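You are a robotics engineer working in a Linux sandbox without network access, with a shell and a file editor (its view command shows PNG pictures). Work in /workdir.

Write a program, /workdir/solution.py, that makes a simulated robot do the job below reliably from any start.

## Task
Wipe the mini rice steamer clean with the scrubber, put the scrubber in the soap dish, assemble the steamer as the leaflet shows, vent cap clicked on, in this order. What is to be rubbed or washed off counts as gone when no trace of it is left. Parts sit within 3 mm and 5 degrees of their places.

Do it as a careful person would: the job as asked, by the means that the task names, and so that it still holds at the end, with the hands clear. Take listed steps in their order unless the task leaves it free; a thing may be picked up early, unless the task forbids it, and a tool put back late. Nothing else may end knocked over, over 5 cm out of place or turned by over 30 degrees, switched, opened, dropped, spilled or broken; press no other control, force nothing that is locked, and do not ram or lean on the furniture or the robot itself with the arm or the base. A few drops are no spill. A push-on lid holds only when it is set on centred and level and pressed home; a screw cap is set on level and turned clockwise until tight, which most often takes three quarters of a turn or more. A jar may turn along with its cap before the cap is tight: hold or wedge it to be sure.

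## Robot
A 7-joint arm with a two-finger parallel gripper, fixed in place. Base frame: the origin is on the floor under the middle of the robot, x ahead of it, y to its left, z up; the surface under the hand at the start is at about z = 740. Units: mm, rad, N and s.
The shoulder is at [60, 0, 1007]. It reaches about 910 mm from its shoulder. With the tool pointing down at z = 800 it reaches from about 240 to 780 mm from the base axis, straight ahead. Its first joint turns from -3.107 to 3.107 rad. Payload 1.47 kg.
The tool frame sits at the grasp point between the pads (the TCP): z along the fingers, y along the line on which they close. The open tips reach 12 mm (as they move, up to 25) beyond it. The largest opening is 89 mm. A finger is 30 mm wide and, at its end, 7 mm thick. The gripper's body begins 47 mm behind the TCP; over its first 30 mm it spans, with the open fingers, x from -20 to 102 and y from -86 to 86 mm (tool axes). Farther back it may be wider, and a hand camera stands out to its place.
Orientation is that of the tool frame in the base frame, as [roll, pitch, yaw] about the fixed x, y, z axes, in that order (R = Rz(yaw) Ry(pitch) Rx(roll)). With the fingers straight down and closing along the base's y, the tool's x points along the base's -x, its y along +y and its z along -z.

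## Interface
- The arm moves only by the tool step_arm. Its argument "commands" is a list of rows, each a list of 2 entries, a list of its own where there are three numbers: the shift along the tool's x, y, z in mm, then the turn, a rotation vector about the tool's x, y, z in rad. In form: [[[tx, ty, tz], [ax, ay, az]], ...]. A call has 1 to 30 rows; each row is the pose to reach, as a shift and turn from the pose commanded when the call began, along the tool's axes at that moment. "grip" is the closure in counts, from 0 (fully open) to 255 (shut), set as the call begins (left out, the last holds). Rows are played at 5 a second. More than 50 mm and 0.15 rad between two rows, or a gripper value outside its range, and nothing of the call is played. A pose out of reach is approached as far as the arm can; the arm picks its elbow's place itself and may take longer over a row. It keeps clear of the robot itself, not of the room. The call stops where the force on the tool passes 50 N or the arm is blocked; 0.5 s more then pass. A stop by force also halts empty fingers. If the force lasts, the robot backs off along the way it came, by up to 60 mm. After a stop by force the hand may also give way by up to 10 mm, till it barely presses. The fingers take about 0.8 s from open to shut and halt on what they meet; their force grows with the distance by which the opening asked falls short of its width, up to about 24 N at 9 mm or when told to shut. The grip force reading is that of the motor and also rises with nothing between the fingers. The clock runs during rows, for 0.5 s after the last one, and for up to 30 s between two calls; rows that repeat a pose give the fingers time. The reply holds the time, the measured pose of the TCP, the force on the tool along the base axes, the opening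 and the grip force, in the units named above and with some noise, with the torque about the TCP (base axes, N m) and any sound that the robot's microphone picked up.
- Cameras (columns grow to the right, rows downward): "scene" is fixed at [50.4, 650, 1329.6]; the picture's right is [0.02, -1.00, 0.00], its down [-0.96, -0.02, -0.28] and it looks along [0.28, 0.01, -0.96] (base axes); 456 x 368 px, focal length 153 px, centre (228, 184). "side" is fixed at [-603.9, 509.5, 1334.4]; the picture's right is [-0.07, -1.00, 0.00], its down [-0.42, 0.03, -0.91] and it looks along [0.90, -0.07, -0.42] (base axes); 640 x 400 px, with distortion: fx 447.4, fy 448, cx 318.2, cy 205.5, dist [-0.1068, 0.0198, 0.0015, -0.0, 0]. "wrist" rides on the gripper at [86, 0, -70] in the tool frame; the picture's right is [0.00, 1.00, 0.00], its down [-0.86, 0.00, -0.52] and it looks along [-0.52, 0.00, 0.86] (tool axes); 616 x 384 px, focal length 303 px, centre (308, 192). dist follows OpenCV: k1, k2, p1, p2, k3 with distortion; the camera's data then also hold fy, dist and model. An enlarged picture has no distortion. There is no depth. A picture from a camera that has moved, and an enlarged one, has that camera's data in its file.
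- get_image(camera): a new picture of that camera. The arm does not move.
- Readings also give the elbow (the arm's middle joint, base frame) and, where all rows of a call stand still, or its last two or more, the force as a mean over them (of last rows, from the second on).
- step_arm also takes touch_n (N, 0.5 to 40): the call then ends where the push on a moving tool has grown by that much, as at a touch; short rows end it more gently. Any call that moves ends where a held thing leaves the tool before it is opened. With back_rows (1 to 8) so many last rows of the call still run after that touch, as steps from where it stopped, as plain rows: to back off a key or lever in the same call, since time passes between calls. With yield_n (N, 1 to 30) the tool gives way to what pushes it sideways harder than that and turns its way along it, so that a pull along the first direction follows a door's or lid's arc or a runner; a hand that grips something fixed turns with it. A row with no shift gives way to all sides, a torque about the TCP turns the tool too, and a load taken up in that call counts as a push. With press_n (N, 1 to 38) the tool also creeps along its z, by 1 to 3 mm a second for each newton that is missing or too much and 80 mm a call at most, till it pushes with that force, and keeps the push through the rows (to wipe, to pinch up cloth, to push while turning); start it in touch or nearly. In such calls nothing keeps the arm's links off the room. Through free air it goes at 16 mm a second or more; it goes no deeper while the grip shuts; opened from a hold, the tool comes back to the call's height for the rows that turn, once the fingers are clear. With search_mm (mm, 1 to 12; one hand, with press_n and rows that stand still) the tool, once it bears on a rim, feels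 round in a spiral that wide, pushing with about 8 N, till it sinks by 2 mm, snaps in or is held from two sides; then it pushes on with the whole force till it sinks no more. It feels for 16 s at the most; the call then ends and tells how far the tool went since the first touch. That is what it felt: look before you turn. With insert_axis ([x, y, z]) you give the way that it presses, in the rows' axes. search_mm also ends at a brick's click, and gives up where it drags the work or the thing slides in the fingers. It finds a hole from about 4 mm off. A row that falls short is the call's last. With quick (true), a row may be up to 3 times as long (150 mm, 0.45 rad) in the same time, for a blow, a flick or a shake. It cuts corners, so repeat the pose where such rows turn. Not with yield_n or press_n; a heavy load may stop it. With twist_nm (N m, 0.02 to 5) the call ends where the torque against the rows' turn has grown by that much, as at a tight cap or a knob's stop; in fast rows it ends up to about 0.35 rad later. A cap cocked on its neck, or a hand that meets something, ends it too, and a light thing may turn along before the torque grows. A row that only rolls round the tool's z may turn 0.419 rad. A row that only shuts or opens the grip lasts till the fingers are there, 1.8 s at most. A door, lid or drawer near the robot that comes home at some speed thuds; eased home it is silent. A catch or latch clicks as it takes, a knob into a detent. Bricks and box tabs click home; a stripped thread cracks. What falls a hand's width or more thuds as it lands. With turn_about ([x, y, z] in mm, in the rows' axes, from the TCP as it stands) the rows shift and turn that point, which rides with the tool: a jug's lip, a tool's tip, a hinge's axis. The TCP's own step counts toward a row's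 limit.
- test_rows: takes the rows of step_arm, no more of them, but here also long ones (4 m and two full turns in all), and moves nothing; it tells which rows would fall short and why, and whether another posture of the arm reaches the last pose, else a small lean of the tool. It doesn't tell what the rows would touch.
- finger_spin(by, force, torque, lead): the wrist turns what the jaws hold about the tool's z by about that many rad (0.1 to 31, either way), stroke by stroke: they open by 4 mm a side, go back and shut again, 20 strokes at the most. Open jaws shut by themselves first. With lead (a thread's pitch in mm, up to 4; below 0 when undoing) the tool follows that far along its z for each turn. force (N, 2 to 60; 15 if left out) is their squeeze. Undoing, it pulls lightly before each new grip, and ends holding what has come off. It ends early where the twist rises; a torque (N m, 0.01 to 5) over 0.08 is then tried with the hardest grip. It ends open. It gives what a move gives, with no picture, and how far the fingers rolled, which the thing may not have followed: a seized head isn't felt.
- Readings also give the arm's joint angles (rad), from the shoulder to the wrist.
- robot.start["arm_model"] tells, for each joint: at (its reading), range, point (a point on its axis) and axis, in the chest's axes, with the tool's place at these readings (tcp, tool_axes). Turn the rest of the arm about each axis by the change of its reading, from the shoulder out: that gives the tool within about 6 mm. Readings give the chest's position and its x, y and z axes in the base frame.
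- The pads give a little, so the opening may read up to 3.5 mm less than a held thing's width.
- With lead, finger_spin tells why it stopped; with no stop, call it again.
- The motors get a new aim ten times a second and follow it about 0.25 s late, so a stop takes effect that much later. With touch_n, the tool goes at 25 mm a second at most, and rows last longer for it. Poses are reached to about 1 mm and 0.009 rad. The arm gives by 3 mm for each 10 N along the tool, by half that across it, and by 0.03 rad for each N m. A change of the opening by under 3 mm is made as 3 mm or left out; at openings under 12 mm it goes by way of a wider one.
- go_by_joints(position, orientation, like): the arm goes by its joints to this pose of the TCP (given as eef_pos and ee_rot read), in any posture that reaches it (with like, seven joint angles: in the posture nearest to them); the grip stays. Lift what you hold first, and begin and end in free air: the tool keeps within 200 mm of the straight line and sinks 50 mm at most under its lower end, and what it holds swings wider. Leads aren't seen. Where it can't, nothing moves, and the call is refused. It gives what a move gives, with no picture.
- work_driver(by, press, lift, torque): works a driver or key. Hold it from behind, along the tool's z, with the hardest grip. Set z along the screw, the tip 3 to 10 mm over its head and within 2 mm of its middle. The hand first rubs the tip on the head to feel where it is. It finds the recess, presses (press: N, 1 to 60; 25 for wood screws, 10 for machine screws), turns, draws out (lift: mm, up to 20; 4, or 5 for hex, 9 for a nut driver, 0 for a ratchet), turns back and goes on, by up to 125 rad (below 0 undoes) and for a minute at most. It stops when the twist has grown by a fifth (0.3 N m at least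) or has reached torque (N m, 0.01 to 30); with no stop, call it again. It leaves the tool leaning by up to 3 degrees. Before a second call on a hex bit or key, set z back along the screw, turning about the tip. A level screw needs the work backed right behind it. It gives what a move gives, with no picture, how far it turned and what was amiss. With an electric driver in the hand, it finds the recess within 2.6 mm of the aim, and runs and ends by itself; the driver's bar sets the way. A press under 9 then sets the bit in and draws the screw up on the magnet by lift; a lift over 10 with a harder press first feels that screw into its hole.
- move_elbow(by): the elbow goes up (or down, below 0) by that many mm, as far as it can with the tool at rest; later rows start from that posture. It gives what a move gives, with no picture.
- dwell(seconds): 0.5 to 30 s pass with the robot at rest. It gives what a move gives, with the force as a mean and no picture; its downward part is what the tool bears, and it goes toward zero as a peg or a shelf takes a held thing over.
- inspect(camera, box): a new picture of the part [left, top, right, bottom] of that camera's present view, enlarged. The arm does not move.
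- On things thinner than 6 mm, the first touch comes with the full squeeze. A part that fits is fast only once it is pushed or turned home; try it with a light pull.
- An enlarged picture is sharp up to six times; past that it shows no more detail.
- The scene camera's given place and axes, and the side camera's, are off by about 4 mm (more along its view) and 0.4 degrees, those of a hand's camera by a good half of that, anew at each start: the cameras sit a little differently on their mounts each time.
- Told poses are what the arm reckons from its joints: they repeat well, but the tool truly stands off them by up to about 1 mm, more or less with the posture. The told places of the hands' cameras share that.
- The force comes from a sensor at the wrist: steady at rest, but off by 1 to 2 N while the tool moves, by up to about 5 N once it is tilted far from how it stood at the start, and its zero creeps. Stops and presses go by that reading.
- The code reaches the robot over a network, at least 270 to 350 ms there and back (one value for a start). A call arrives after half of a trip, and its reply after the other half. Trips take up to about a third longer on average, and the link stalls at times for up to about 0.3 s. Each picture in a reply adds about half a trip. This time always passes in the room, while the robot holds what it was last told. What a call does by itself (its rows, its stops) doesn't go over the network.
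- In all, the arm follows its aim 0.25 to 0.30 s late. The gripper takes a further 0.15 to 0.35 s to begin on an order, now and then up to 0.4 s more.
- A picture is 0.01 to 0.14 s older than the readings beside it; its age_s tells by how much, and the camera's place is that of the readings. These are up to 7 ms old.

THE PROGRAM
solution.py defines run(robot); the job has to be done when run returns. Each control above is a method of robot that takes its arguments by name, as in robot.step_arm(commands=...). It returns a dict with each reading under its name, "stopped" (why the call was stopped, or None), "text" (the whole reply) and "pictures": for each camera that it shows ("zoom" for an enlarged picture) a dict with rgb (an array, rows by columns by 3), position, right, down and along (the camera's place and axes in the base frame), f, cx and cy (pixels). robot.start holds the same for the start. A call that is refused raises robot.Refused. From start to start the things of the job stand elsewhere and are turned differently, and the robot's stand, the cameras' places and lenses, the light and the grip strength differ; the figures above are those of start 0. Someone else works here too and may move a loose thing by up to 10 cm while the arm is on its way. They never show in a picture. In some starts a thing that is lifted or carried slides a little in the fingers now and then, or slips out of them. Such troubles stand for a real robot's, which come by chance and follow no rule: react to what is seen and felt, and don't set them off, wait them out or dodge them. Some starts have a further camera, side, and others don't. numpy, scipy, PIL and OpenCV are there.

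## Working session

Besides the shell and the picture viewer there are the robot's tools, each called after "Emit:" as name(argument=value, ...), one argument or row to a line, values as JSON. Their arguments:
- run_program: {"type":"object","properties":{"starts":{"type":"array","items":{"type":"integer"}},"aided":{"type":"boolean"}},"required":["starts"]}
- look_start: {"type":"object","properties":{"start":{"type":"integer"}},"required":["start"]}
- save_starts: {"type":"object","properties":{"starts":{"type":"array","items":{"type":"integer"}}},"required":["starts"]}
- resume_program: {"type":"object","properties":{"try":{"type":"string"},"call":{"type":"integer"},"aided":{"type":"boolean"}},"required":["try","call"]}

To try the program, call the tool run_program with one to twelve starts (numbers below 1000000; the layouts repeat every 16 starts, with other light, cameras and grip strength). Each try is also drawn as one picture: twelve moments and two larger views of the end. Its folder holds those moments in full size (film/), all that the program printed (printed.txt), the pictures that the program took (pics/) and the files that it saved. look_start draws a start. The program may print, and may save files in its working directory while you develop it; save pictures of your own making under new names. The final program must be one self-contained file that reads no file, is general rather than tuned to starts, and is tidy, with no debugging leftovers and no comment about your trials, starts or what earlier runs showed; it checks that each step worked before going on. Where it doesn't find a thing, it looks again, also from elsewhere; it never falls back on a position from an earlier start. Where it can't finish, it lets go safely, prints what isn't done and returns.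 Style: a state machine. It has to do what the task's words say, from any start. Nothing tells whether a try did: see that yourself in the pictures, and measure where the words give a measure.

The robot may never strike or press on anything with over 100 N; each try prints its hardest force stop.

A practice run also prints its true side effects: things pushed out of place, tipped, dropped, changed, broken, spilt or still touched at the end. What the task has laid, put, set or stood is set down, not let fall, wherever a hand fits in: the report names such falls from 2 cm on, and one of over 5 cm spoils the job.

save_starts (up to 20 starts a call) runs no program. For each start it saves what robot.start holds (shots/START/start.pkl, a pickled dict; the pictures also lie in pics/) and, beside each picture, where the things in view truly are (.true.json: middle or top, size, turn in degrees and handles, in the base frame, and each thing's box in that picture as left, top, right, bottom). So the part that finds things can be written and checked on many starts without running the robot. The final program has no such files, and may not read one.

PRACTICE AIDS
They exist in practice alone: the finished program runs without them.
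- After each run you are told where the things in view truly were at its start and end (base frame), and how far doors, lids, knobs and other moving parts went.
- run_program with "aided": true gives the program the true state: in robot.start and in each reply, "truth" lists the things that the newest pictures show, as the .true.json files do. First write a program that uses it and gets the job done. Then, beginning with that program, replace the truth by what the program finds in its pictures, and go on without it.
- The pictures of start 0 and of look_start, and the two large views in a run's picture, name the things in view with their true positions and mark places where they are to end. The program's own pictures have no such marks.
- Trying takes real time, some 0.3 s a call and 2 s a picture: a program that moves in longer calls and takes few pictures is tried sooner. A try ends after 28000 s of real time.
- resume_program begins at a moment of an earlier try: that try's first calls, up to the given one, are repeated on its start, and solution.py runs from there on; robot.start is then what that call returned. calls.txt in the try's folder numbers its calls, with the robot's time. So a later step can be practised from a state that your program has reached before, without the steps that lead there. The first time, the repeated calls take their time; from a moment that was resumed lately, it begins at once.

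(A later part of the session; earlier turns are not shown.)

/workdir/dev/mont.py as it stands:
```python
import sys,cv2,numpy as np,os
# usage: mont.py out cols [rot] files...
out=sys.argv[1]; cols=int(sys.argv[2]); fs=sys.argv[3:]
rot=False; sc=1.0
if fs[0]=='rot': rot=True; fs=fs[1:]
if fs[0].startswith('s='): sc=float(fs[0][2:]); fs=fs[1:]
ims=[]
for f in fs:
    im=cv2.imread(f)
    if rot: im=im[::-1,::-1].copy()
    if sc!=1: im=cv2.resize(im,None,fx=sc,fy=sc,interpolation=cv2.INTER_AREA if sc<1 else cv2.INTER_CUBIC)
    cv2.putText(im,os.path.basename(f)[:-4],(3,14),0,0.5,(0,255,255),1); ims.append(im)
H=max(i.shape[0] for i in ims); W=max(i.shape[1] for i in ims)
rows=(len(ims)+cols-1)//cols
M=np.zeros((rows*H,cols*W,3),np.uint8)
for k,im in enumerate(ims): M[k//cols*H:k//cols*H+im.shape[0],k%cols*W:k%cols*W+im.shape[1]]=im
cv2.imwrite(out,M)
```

```bash
cd /workdir; for s in 1 2 10; do echo "--- $s"; grep -n "PLATE\|>>" runs/014_start$s/log.txt | cut -c1-220; done
```

```text
--- 1
56:PLATE 6 max 1.113 bright 189 [1509, 1406, 1319, 1248, 1064]
76:PLATE 9 max 1.074 bright 196 [674, 641, 604, 584, 540]
94:PLATE 12 max 1.061 bright 196 [746, 722, 706, 692, 634]
112:PLATE 15 max 1.044 bright 219 [688, 646, 621, 594, 550]
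130:PLATE 18 max 1.047 bright 200 [634, 603, 584, 569, 520]
132:>> wipe (scrubber): the stain does not come off
138:PLATE 20 max 1.065 bright 183 [655, 616, 591, 560, 519]
156:PLATE 23 max 1.081 bright 197 [693, 636, 608, 584, 534]
158:>> wipe (scrubber): the stain does not come off
164:PLATE 25 max 1.072 bright 209 [669, 624, 600, 578, 534]
182:PLATE 28 max 1.077 bright 197 [688, 642, 612, 584, 542]
184:>> wipe (scrubber): the stain does not come off
190:PLATE 30 max 1.075 bright 198 [686, 646, 613, 583, 545]
208:PLATE 33 max 1.117 bright 192 [635, 593, 554, 535, 497]
210:>> wipe (scrubber): the stain does not come off
216:PLATE 35 max 1.121 bright 194 [629, 596, 573, 541, 502]
234:PLATE 38 max 1.151 bright 193 [728, 715, 702, 694, 662]
236:>> wipe (scrubber): the stain does not come off
242:PLATE 40 max 1.145 bright 206 [728, 714, 701, 692, 660]
260:PLATE 43 max 1.058 bright 218 [712, 700, 693, 674, 618]
262:>> wipe (scrubber): the stain does not come off
268:PLATE 45 max 1.080 bright 191 [709, 702, 690, 675, 610]
286:PLATE 48 max 1.115 bright 193 [745, 726, 717, 703, 672]
288:>> wipe (scrubber): the stain does not come off
295:>> Not done: wiping the steamer, placing the scrubber, placing the pot, placing the basket, placing the sealing ring, placing the lid, placing the valve, placing the vent cap, placing the drip cup, placing the paddle
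--- 2
55:PLATE 6 max 1.128 bright 176 [1203, 1021, 922, 810, 621]
75:PLATE 9 max 0.995 bright 187 [748, 719, 698, 672, 607]
93:PLATE 12 max 1.016 bright 183 [707, 653, 621, 603, 546]
111:PLATE 15 max 1.097 bright 182 [528, 478, 456, 442, 393]
129:PLATE 18 max 0.994 bright 183 [754, 730, 684, 640, 577]
131:>> wipe (scrubber): the stain does not come off
137:PLATE 20 max 1.017 bright 184 [731, 698, 676, 649, 580]
155:PLATE 23 max 1.005 bright 182 [717, 709, 689, 667, 581]
157:>> wipe (scrubber): the stain does not come off
163:PLATE 25 max 1.015 bright 173 [719, 712, 690, 673, 594]
181:PLATE 28 max 1.078 bright 166 [677, 647, 621, 587, 540]
183:>> wipe (scrubber): the stain does not come off
189:PLATE 30 max 1.043 bright 207 [667, 617, 587, 577, 535]
207:PLATE 33 max 1.016 bright 189 [685, 648, 622, 600, 545]
209:>> wipe (scrubber): the stain does not come off
215:PLATE 35 max 1.004 bright 182 [727, 687, 630, 613, 553]
233:PLATE 38 max 1.033 bright 181 [756, 737, 725, 715, 679]
235:>> wipe (scrubber): the stain does not come off
241:PLATE 40 max 1.040 bright 174 [755, 738, 726, 716, 663]
259:PLATE 43 max 1.109 bright 178 [620, 594, 562, 549, 511]
261:>> wipe (scrubber): the stain does not come off
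267:PLATE 45 max 1.101 bright 183 [638, 597, 568, 554, 515]
276:>> wipe (scrubber): it does not reach the plate
284:>> Not done: wiping the steamer, placing the scrubber, placing the pot, placing the basket, placing the sealing ring, placing the lid, placing the valve, placing the vent cap, placing the drip cup, placing the paddle
--- 10
68:PLATE 6 max 1.130 bright 152 [1538, 1418, 1324, 1253, 1058]
89:PLATE 9 max 1.177 bright 162 [839, 825, 816, 802, 767]
107:PLATE 12 max 1.132 bright 155 [796, 777, 766, 757, 726]
125:PLATE 15 max 1.131 bright 155 [761, 755, 740, 731, 702]
143:PLATE 18 max 1.178 bright 166 [802, 790, 780, 768, 746]
145:>> wipe (scrubber): the stain does not come off
151:PLATE 20 max 1.163 bright 171 [800, 790, 780, 767, 745]
169:PLATE 23 max 1.208 bright 158 [815, 795, 786, 775, 760]
171:>> wipe (scrubber): the stain does not come off
177:PLATE 25 max 1.209 bright 164 [816, 800, 788, 776, 756]
195:PLATE 28 max 1.080 bright 152 [737, 721, 707, 688, 599]
197:>> wipe (scrubber): the stain does not come off
203:PLATE 30 max 1.064 bright 156 [739, 722, 696, 674, 596]
221:PLATE 33 max 1.116 bright 159 [752, 725, 710, 699, 635]
223:>> wipe (scrubber): the stain does not come off
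229:PLATE 35 max 1.130 bright 146 [753, 727, 713, 690, 631]
247:PLATE 38 max 1.063 bright 160 [740, 725, 711, 692, 620]
249:>> wipe (scrubber): the stain does not come off
255:PLATE 40 max 1.078 bright 155 [741, 723, 708, 693, 623]
273:PLATE 43 max 1.130 bright 157 [797, 781, 768, 761, 735]
275:>> wipe (scrubber): the stain does not come off
281:PLATE 45 max 1.133 bright 157 [800, 784, 769, 757, 733]
299:PLATE 48 max 1.139 bright 167 [794, 782, 777, 764, 735]
301:>> wipe (scrubber): the stain does not come off
310:>> Not done: wiping the steamer, placing the scrubber, placing the pot, placing the basket, placing the sealing ring, placing the lid, placing the valve, placing the vent cap, placing the drip cup, placing the paddle
```

```bash
cd /workdir; rm -f v/a.png; python dev/mont.py v/a.png 2 s=0.8 runs/014_start1/ov/006_plate.png runs/014_start1/ov/009_plate.png runs/014_start2/ov/006_plate.png runs/014_start2/ov/009_plate.png runs/014_start10/ov/006_plate.png runs/014_start10/ov/009_plate.png; grep PLATE runs/014_start3/log.txt; grep -i "stain\|residue\|left" runs/014_start1/calls.txt | head
```

```text
PLATE 6 max 0.372 bright 174 [724, 637, 556, 495, 334]
PLATE 9 max 0.017 bright 179 [0, 0, 0, 0, 0]
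```

View /workdir/v/a.png

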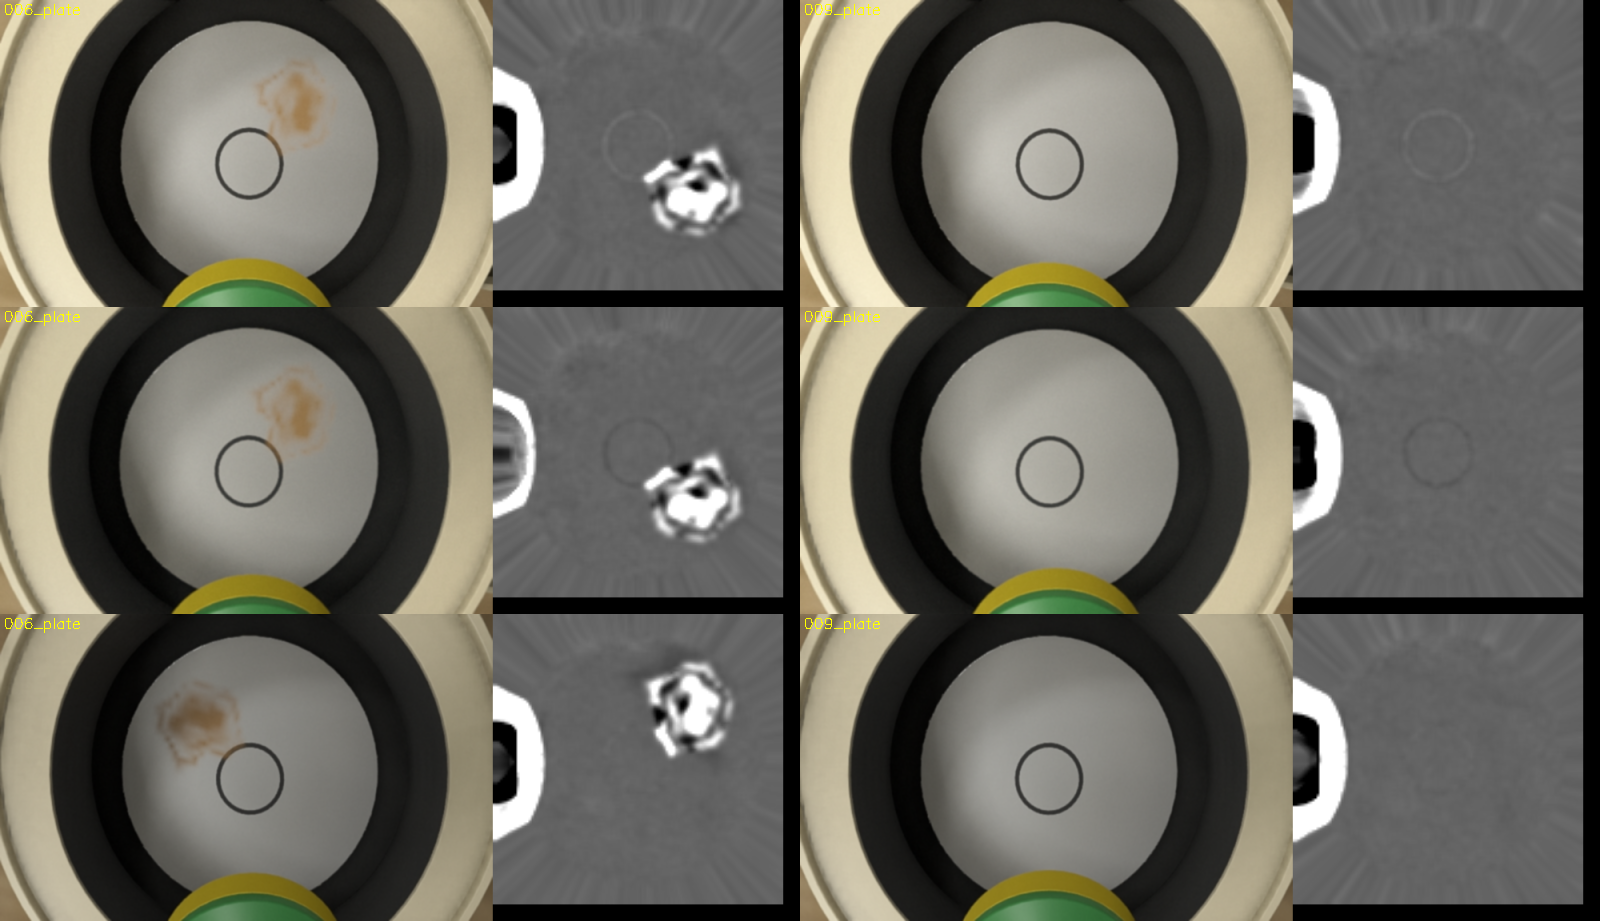

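```bash
cd /workdir; grep -n "" runs/014_start3/log.txt | sed -n '/== pick pot/,$p' | cut -c1-260 | head -75
```

```text
114:== pick pot call 87
115:  88 195s step_arm {'commands': 4, 'grip': 168} [304.8, 304.9, 921.2] F [0.1, -0.1, -0.5] M [0.02, 0.02, 0.0] gap 30.3 gf 0.1   
116:  89 196s step_arm {'commands': 2} [305.0, 304.5, 953.2] F [-0.2, 0.0, -0.6] M [-0.01, 0.0, 0.0] gap 30.3 gf 0.1   
117:  90 201s step_arm {'commands': 16} [242.0, 494.8, 951.4] F [-0.2, -0.1, -0.1] M [0.01, -0.03, 0.0] gap 30.3 gf 0.2   
118:  91 202s step_arm {'commands': 1} [242.7, 493.4, 945.5] F [0.0, 0.1, -0.1] M [-0.01, -0.01, 0.01] gap 30.3 gf 0.0   
119:  92 203s dwell {'seconds': 0.5} [242.7, 493.4, 945.6] F [-0.2, 0.0, -0.3] M [0.01, -0.04, 0.01] gap 30.3 gf 0.1   
120:  93 inspect {'camera': 'wrist', 'box': [52, 0, 344, 270]}
121:FIT 016_pick_pot 0.94 n196 [176.4 511.4 787.9] y0.0 t0.0 d [ 0.3 -0.4  1.1] [0. 0. 0.] T [176.0, 511.0, 787.0] y137.0 t0 z[744.0, 831.0]
122:  94 205s step_arm {'commands': 3} [242.2, 493.9, 868.0] F [0.0, 0.3, 0.1] M [-0.03, -0.01, 0.0] gap 30.3 gf 0.0   
123:  95 207s dwell {'seconds': 0.5} [242.0, 493.7, 868.1] F [0.1, -0.1, -0.2] M [0.02, 0.01, 0.0] gap 30.3 gf 0.1   
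124:  96 get_image {'camera': 'wrist'}
125:FIT 017_pick_pot 0.90 n137 [176.  511.  787.4] y0.0 t0.0 d [-0.4 -0.4 -0.5] [0. 0. 0.] T [176.0, 511.0, 787.0] y137.0 t0 z[744.0, 831.0]
126:FIT 018_pick_pot 0.94 n333 [176.1 511.3 787.6] y0.0 t0.0 d [0.1 0.2 0.2] [0. 0. 0.] T [176.0, 511.0, 787.0] y137.0 t0 z[744.0, 831.0]
127:  97 209s step_arm {'commands': 6, 'touch_n': 5} [241.9, 493.6, 846.1] F [-0.2, -0.1, -0.2] M [0.02, -0.02, 0.0] gap 30.3 gf 0.1   
128:  98 212s step_arm {'commands': 4, 'grip': 255} [242.0, 493.5, 846.2] F [0.3, -0.4, -0.1] M [0.04, 0.06, 0.03] gap 10.5 gf 27.6   
129:  99 213s step_arm {'commands': 4} [242.1, 493.7, 876.2] F [-0.2, -0.2, -2.1] M [0.01, -0.14, 0.0] gap 10.5 gf 27.9   
130:  100 216s step_arm {'commands': 8} [242.7, 492.3, 1028.8] F [-0.4, -0.1, -2.2] M [-0.02, -0.16, 0.0] gap 10.5 gf 27.8   
131:== place pot call 100
132:  101 219s step_arm {'commands': 8} [479.6, 407.2, 1027.3] F [-0.1, 0.3, -1.9] M [-0.09, -0.11, -0.01] gap 10.5 gf 27.9   
133:  102 220s step_arm {'commands': 2} [481.0, 405.7, 995.8] F [-0.1, 0.1, -1.9] M [-0.07, -0.09, -0.01] gap 10.5 gf 28.5   
134:  103 222s dwell {'seconds': 0.5} [480.7, 405.7, 994.7] F [-0.1, 0.0, -2.0] M [-0.06, -0.09, 0.0] gap 10.5 gf 27.6   
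135:  104 inspect {'camera': 'wrist', 'box': [59, 0, 391, 256]}
136:FIT 019_measure_base_steamer 0.90 n90 [421.4 439.9 810. ] y-45.0 t0.0 d [-0.4 -0.5 -0.5] [ 0.  0. -0.] T [424.0, 438.0, 812.0] y-45.0 t0 z[740.0, 884.0]
137:  105 get_image {'camera': 'wrist'}
138:FIT 020_measure_held_pot 0.88 n102 [426.  436.7 928.6] y-14.9 t6.8 d [-0.4  5.5  7.4] [-6.8 -0.1  0. ] T [426.0, 437.0, 929.0] y122.0 t7 z[874.0, 983.0]
139:  106 226s step_arm {'commands': 3} [482.4, 404.6, 974.8] F [0.0, 0.0, -1.8] M [-0.05, -0.09, 0.0] gap 10.5 gf 28.3   
140:  107 227s dwell {'seconds': 0.5} [482.4, 404.6, 974.7] F [0.1, -0.3, -2.0] M [0.0, -0.08, 0.0] gap 10.5 gf 27.8   
141:  108 get_image {'camera': 'wrist'}
142:FIT 021_measure_held_pot 0.94 n106 [422.4 439.3 915. ] y-15.1 t1.3 d [-0.1  1.1  1.4] [-1.3 -0.1  0. ] T [422.0, 439.0, 915.0] y122.0 t1 z[869.0, 961.0]
143:  109 inspect {'camera': 'wrist', 'box': [78, 0, 420, 269]}
144:FIT 022_measure_base_steamer 0.93 n91 [421.5 439.9 809.9] y-45.2 t0.0 d [ 0.  -0.1 -0.1] [ 0.   0.  -0.1] T [424.0, 438.0, 812.0] y-45.0 t0 z[740.0, 884.0]
145:  110 229s step_arm {'commands': 1} [482.9, 403.9, 974.2] F [-0.2, -0.1, -2.1] M [-0.06, -0.11, 0.0] gap 10.5 gf 27.5   
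146:  111 231s dwell {'seconds': 0.5} [483.5, 404.3, 975.1] F [0.2, 1.0, -0.6] M [0.07, 0.08, -0.09] gap 10.5 gf 28.0   
147:  112 232s step_arm {'commands': 1} [482.8, 404.3, 975.4] F [1.6, 1.2, 0.7] M [0.08, 0.0, -0.07] gap 10.5 gf 27.3   
148:  113 233s dwell {'seconds': 0.5} [482.7, 404.2, 975.4] F [1.9, 1.4, 1.4] M [0.1, -0.01, -0.08] gap 10.5 gf 27.5   
149:  114 235s step_arm {'commands': 30, 'touch_n': 4} [482.4, 404.2, 971.6] F [-0.6, 0.1, -1.7] M [0.04, -0.01, 0.0] gap 10.5 gf 28.0 q [ 0.71  0.43 -0.01  1.45  0.15  1.32 -0.37] STOP stopped in row 4: the force on the tool changed by as much as was asked; t
150:>> pot: short by 84.5
151:  115 236s step_arm {'commands': 1} [482.3, 405.2, 976.6] F [0.2, 0.8, -1.1] M [0.02, 0.03, -0.06] gap 10.5 gf 27.7   
152:  116 237s dwell {'seconds': 0.5} [482.6, 404.2, 976.3] F [0.2, 1.9, -0.1] M [0.08, 0.04, -0.11] gap 10.5 gf 27.9   
153:  117 get_image {'camera': 'wrist'}
154:FIT 023_measure_held_pot 0.37 n99 [428.5 446.8 925.1] y-15.1 t1.4 d [10.1  1.5 -7.2] [-1.4 -0.   0. ] T [436.0, 429.0, 899.0] y121.0 t20 z[826.0, 973.0]
155:FIT 024_measure_held_pot 0.38 n104 [424.8 444.7 921.3] y-15.0 t0.5 d [ 6.4 -0.1 -3.2] [ 0.2 -0.3  0. ] T [436.0, 429.0, 899.0] y121.0 t20 z[826.0, 973.0]
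156:!! Trouble('it does not show clearly in the hand')
157:>> place (pot): it does not show clearly in the hand
158:== recover pot call 117
159:  118 240s step_arm {'commands': 3} [482.0, 403.9, 1026.1] F [-0.1, 0.1, -2.4] M [-0.05, -0.05, 0.01] gap 9.9 gf 28.4   
160:== place pot call 118
161:  119 244s step_arm {'commands': 12} [421.9, 369.9, 1027.4] F [-0.1, 0.0, -2.4] M [-0.06, 0.0, 0.01] gap 9.9 gf 27.7   
162:  120 245s step_arm {'commands': 2} [421.2, 368.8, 994.7] F [-0.2, 0.1, -2.0] M [-0.07, -0.04, 0.0] gap 9.9 gf 28.0   
163:  121 246s dwell {'seconds': 0.5} [421.2, 368.7, 994.3] F [-0.1, 0.2, -2.1] M [-0.09, -0.01, 0.0] gap 9.9 gf 27.4   
164:  122 inspect {'camera': 'wrist', 'box': [65, 0, 411, 252]}
165:FIT 025_measure_base_steamer 0.59 n102 [421.3 439.7 810.2] y-45.1 t0.0 d [-0.2 -0.2  0.3] [0.  0.  0.1] T [424.0, 438.0, 812.0] y-45.0 t0 z[740.0, 884.0]
166:  123 get_image {'camera': 'wrist'}
167:FIT 026_measure_held_pot 0.37 n79 [435.7 440.6 952.3] y-75.2 t4.5 d [ 14.1  -3.5 -15.6] [4.3 0.  0. ] T [420.0, 416.0, 913.0] y60.0 t24 z[834.0, 993.0]
168:FIT 027_measure_held_pot 0.36 n146 [403.8 433.2 924.6] y-72.9 t15.6 d [-17.7   8.1  10.7] [ -8.8 -13.3   0.2] T [420.0, 416.0, 913.0] y60.0 t24 z[834.0, 993.0]
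169:!! Trouble('it does not show clearly in the hand')
170:>> place (pot): it does not show clearly in the hand
171:== recover pot call 123
172:  124 250s step_arm {'commands': 2} [421.1, 369.1, 1027.2] F [0.0, -0.1, -2.2] M [-0.05, -0.01, -0.01] gap 9.9 gf 27.5   
173:== place pot call 124
174:  125 251s step_arm {'commands': 2} [421.3, 369.3, 993.2] F [-0.1, 0.0, -2.1] M [-0.07, -0.02, 0.01] gap 9.9 gf 27.9   
175:  126 252s dwell {'seconds': 0.5} [421.2, 369.2, 993.5] F [-0.1, 0.0, -2.3] M [-0.07, -0.01, 0.01] gap 9.9 gf 28.2   
176:  127 inspect {'camera': 'wrist', 'box': [62, 0, 411, 252]}
177:FIT 028_measure_base_steamer 0.59 n101 [421.4 439.4 810. ] y-45.1 t0.0 d [ 0.1 -0.2 -0.2] [0. 0. 0.] T [424.0, 438.0, 812.0] y-45.0 t0 z[740.0, 884.0]
178:  128 get_image {'camera': 'wrist'}
179:FIT 029_measure_held_pot 0.34 n107 [421.4 439.3 935.9] y-75.2 t0.2 d [ 0.2  0.3 -0.8] [-0. -0.  0.] T [420.0, 416.0, 913.0] y60.0 t25 z[833.0, 993.0]
180:FIT 030_measure_held_pot 0.34 n157 [419.9 436.4 918. ] y-75.9 t7.5 d [-1.2  5.7 16.5] [-6.1  4.2  0. ] T [420.0, 416.0, 913.0] y60.0 t25 z[833.0, 993.0]
181:!! Trouble('it does not show clearly in the hand')
182:>> place (pot): it does not show clearly in the hand
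183:== recover pot call 128
184:  129 256s step_arm {'commands': 2} [421.4, 369.3, 1028.1] F [-0.1, 0.5, -2.0] M [-0.08, -0.01, 0.0] gap 9.9 gf 27.8   
185:== place pot call 129
186:  130 257s step_arm {'commands': 2} [421.4, 368.9, 994.1] F [-0.1, 0.1, -1.7] M [-0.07, -0.02, 0.0] gap 9.9 gf 28.0   
187:  131 259s dwell {'seconds': 0.5} [421.3, 368.7, 993.8] F [-0.1, 0.0, -2.5] M [-0.05, -0.01, 0.0] gap 9.9 gf 27.8   
188:  132 inspect {'camera': 'wrist', 'box': [64, 0, 413, 251]}
```

```bash
cd /workdir; sed -n '/== wipe/,$p' runs/014_start2/log.txt | cut -c1-230 | sed -n '1,24p'; echo ...; sed -n 262,284p runs/014_start2/log.txt | cut -c1-260
```

```text
== wipe scrubber call 40
  41 105s step_arm {'commands': 11} [471.6, 12.8, 1085.5] F [-0.1, 0.0, -0.1] M [-0.01, 0.03, 0.0] gap 23.3 gf 28.1   
  42 107s dwell {'seconds': 0.5} [471.8, 12.9, 1085.8] F [0.0, -0.1, -0.2] M [0.02, 0.02, 0.01] gap 23.3 gf 27.7   
  43 inspect {'camera': 'wrist', 'box': [196, 0, 436, 194]}
FIT 005_measure_base_steamer 0.95 n148 [522.   14.  810.1] y-97.3 t0.0 d [ 0.5 -0.8  0.3] [ 0.  0. -0.] T [522.0, 12.0, 812.0] y-97.0 t0 z[740.0, 884.0]
  44 inspect {'camera': 'wrist', 'box': [255, 31, 363, 143]}
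PLATE 6 max 1.128 bright 176 [1203, 1021, 922, 810, 621]
  45 109s step_arm {'commands': 3} [484.3, 6.5, 1006.0] F [-0.1, -0.1, 0.1] M [0.01, -0.02, 0.0] gap 23.3 gf 28.2   
  46 111s dwell {'seconds': 0.5} [484.4, 6.8, 1005.1] F [-0.2, -0.1, -0.1] M [0.02, -0.02, 0.01] gap 23.3 gf 27.7   
  47 inspect {'camera': 'wrist', 'box': [229, 103, 397, 384]}
FIT 007_measure_held_scrubber 0.96 n91 [484.2   6.5 947.2] y-43.5 t0.2 d [-0.3  0.   3.6] [ 0.1  0.  -0. ] T [484.0, 7.0, 947.0] y47.0 t0 z[882.0, 1012.0]
  48 112s step_arm {'commands': 1} [485.1, 5.9, 1008.7] F [-0.1, -0.1, 0.1] M [0.02, -0.02, 0.01] gap 23.3 gf 27.3   
  49 117s step_arm {'commands': 18, 'touch_n': 6} [485.1, 6.8, 920.5] F [0.2, -0.3, -0.1] M [0.05, 0.03, 0.01] gap 23.3 gf 27.8   
  50 119s step_arm {'commands': 6, 'touch_n': 3} [485.5, 7.3, 909.3] F [-0.3, -0.3, 0.7] M [0.0, 0.01, 0.0] gap 23.3 gf 28.1 q [ 0.09 -0.07 -0.07  2.29 -0.01  0.93  0.  ] STOP stopped in row 6: the force on the tool changed by as 
  51 126s step_arm {'commands': 30, 'press_n': 6} [499.9, -16.0, 909.1] F [-0.2, 1.3, 5.4] M [0.12, 0.05, 0.01] gap 23.3 gf 27.3   
  52 133s step_arm {'commands': 30, 'press_n': 6} [517.9, -9.4, 908.8] F [-0.2, 1.5, 6.6] M [0.14, -0.02, 0.0] gap 23.3 gf 28.1   
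  53 140s step_arm {'commands': 30, 'press_n': 6} [534.8, 10.7, 908.9] F [0.0, 1.3, 4.6] M [0.19, -0.07, 0.03] gap 23.3 gf 28.0   
  54 146s step_arm {'commands': 30, 'press_n': 6} [553.3, 28.2, 908.9] F [-0.6, -1.3, 6.1] M [0.06, 0.07, 0.02] gap 23.3 gf 28.1   
  55 148s step_arm {'commands': 3} [552.7, 28.7, 930.1] F [-0.2, -0.4, -0.5] M [0.06, -0.03, 0.0] gap 23.3 gf 28.1   
== wipe scrubber call 55
  56 150s step_arm {'commands': 6} [551.9, 29.0, 1048.1] F [-0.1, -0.3, -0.4] M [0.05, -0.01, 0.0] gap 23.3 gf 27.9   
  57 152s step_arm {'commands': 3} [472.5, 13.1, 1086.5] F [-0.1, -0.5, 0.1] M [0.08, 0.0, 0.01] gap 23.3 gf 28.2   
  58 153s dwell {'seconds': 0.5} [472.8, 13.2, 1086.4] F [0.0, -0.4, 0.0] M [0.06, 0.02, 0.01] gap 23.3 gf 27.8   
  59 inspect {'camera': 'wrist', 'box': [196, 0, 435, 195]}
...
== recover scrubber call 182
== wipe scrubber call 182
  183 inspect {'camera': 'wrist', 'box': [195, 0, 436, 192]}
FIT 044_measure_base_steamer 0.97 n148 [522.1  14.1 809.9] y-97.3 t0.0 d [ 0. -0.  0.] [ 0.  0. -0.] T [522.0, 12.0, 812.0] y-97.0 t0 z[740.0, 884.0]
  184 inspect {'camera': 'wrist', 'box': [254, 29, 361, 142]}
PLATE 45 max 1.101 bright 183 [638, 597, 568, 554, 515]
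  185 468s step_arm {'commands': 3} [485.2, 12.1, 1012.4] F [-0.3, 0.6, 0.0] M [-0.1, -0.04, 0.0] gap 23.3 gf 27.6   
  186 469s dwell {'seconds': 0.5} [485.0, 12.2, 1012.1] F [-0.9, 0.5, -0.1] M [-0.07, -0.13, -0.01] gap 23.3 gf 28.5   
  187 inspect {'camera': 'wrist', 'box': [233, 102, 393, 383]}
FIT 046_measure_held_scrubber 0.93 n91 [485.   11.9 951.6] y-43.6 t0.6 d [-0. -0.  0.] [-0.  0.  0.] T [484.0, 12.0, 951.0] y47.0 t0 z[886.0, 1017.0]
  188 470s step_arm {'commands': 1} [485.2, 12.3, 1010.7] F [-0.8, 0.3, 0.0] M [-0.05, -0.11, -0.01] gap 23.3 gf 27.8   
  189 475s step_arm {'commands': 18, 'touch_n': 6} [484.7, 11.7, 923.1] F [-0.8, 0.3, -0.1] M [-0.05, -0.12, 0.0] gap 23.3 gf 27.6   
  190 477s step_arm {'commands': 6, 'touch_n': 3} [484.5, 11.9, 916.2] F [-0.7, 0.6, 0.2] M [-0.08, -0.09, 0.0] gap 23.3 gf 27.5 q [ 0.03 -0.09  0.    2.29 -0.    0.94  0.  ] STOP stopped in row 4: the force on the tool changed by as much as was asked; the com
!! Trouble('it does not reach the plate')
>> wipe (scrubber): it does not reach the plate
== give_up scrubber call 190
  191 479s step_arm {'commands': 7} [484.2, 12.1, 1050.5] F [-0.4, 0.8, -0.1] M [-0.12, -0.06, 0.0] gap 23.3 gf 27.4   
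  192 482s step_arm {'commands': 9} [599.7, 209.2, 1051.2] F [-0.6, 0.3, -0.6] M [-0.06, -0.09, 0.0] gap 23.3 gf 28.2   
  193 484s step_arm {'commands': 6} [598.5, 208.5, 895.8] F [-0.8, 0.7, -0.2] M [-0.11, -0.12, -0.01] gap 23.3 gf 28.4   
  194 487s step_arm {'commands': 14, 'touch_n': 3} [599.4, 208.6, 874.3] F [-0.5, 0.4, 0.5] M [-0.04, -0.12, 0.0] gap 23.3 gf 27.9 q [ 0.22  0.46  0.17  1.71 -0.09  0.99 -0.36] STOP stopped in row 9: the force on the tool changed by as much as was asked; the c
  195 489s step_arm {'commands': 4, 'grip': 154} [599.4, 208.6, 874.3] F [-0.6, 0.4, 0.3] M [-0.06, -0.09, -0.01] gap 35.3 gf 0.0   
  196 491s step_arm {'commands': 4} [599.0, 208.8, 949.1] F [-0.1, 0.6, 0.2] M [-0.09, -0.01, -0.01] gap 35.3 gf 0.0   
>> Not done: wiping the steamer, placing the scrubber, placing the pot, placing the basket, placing the sealing ring, placing the lid, placing the valve, placing the vent cap, placing the drip cup, placing the paddle holder, placing the paddle
```

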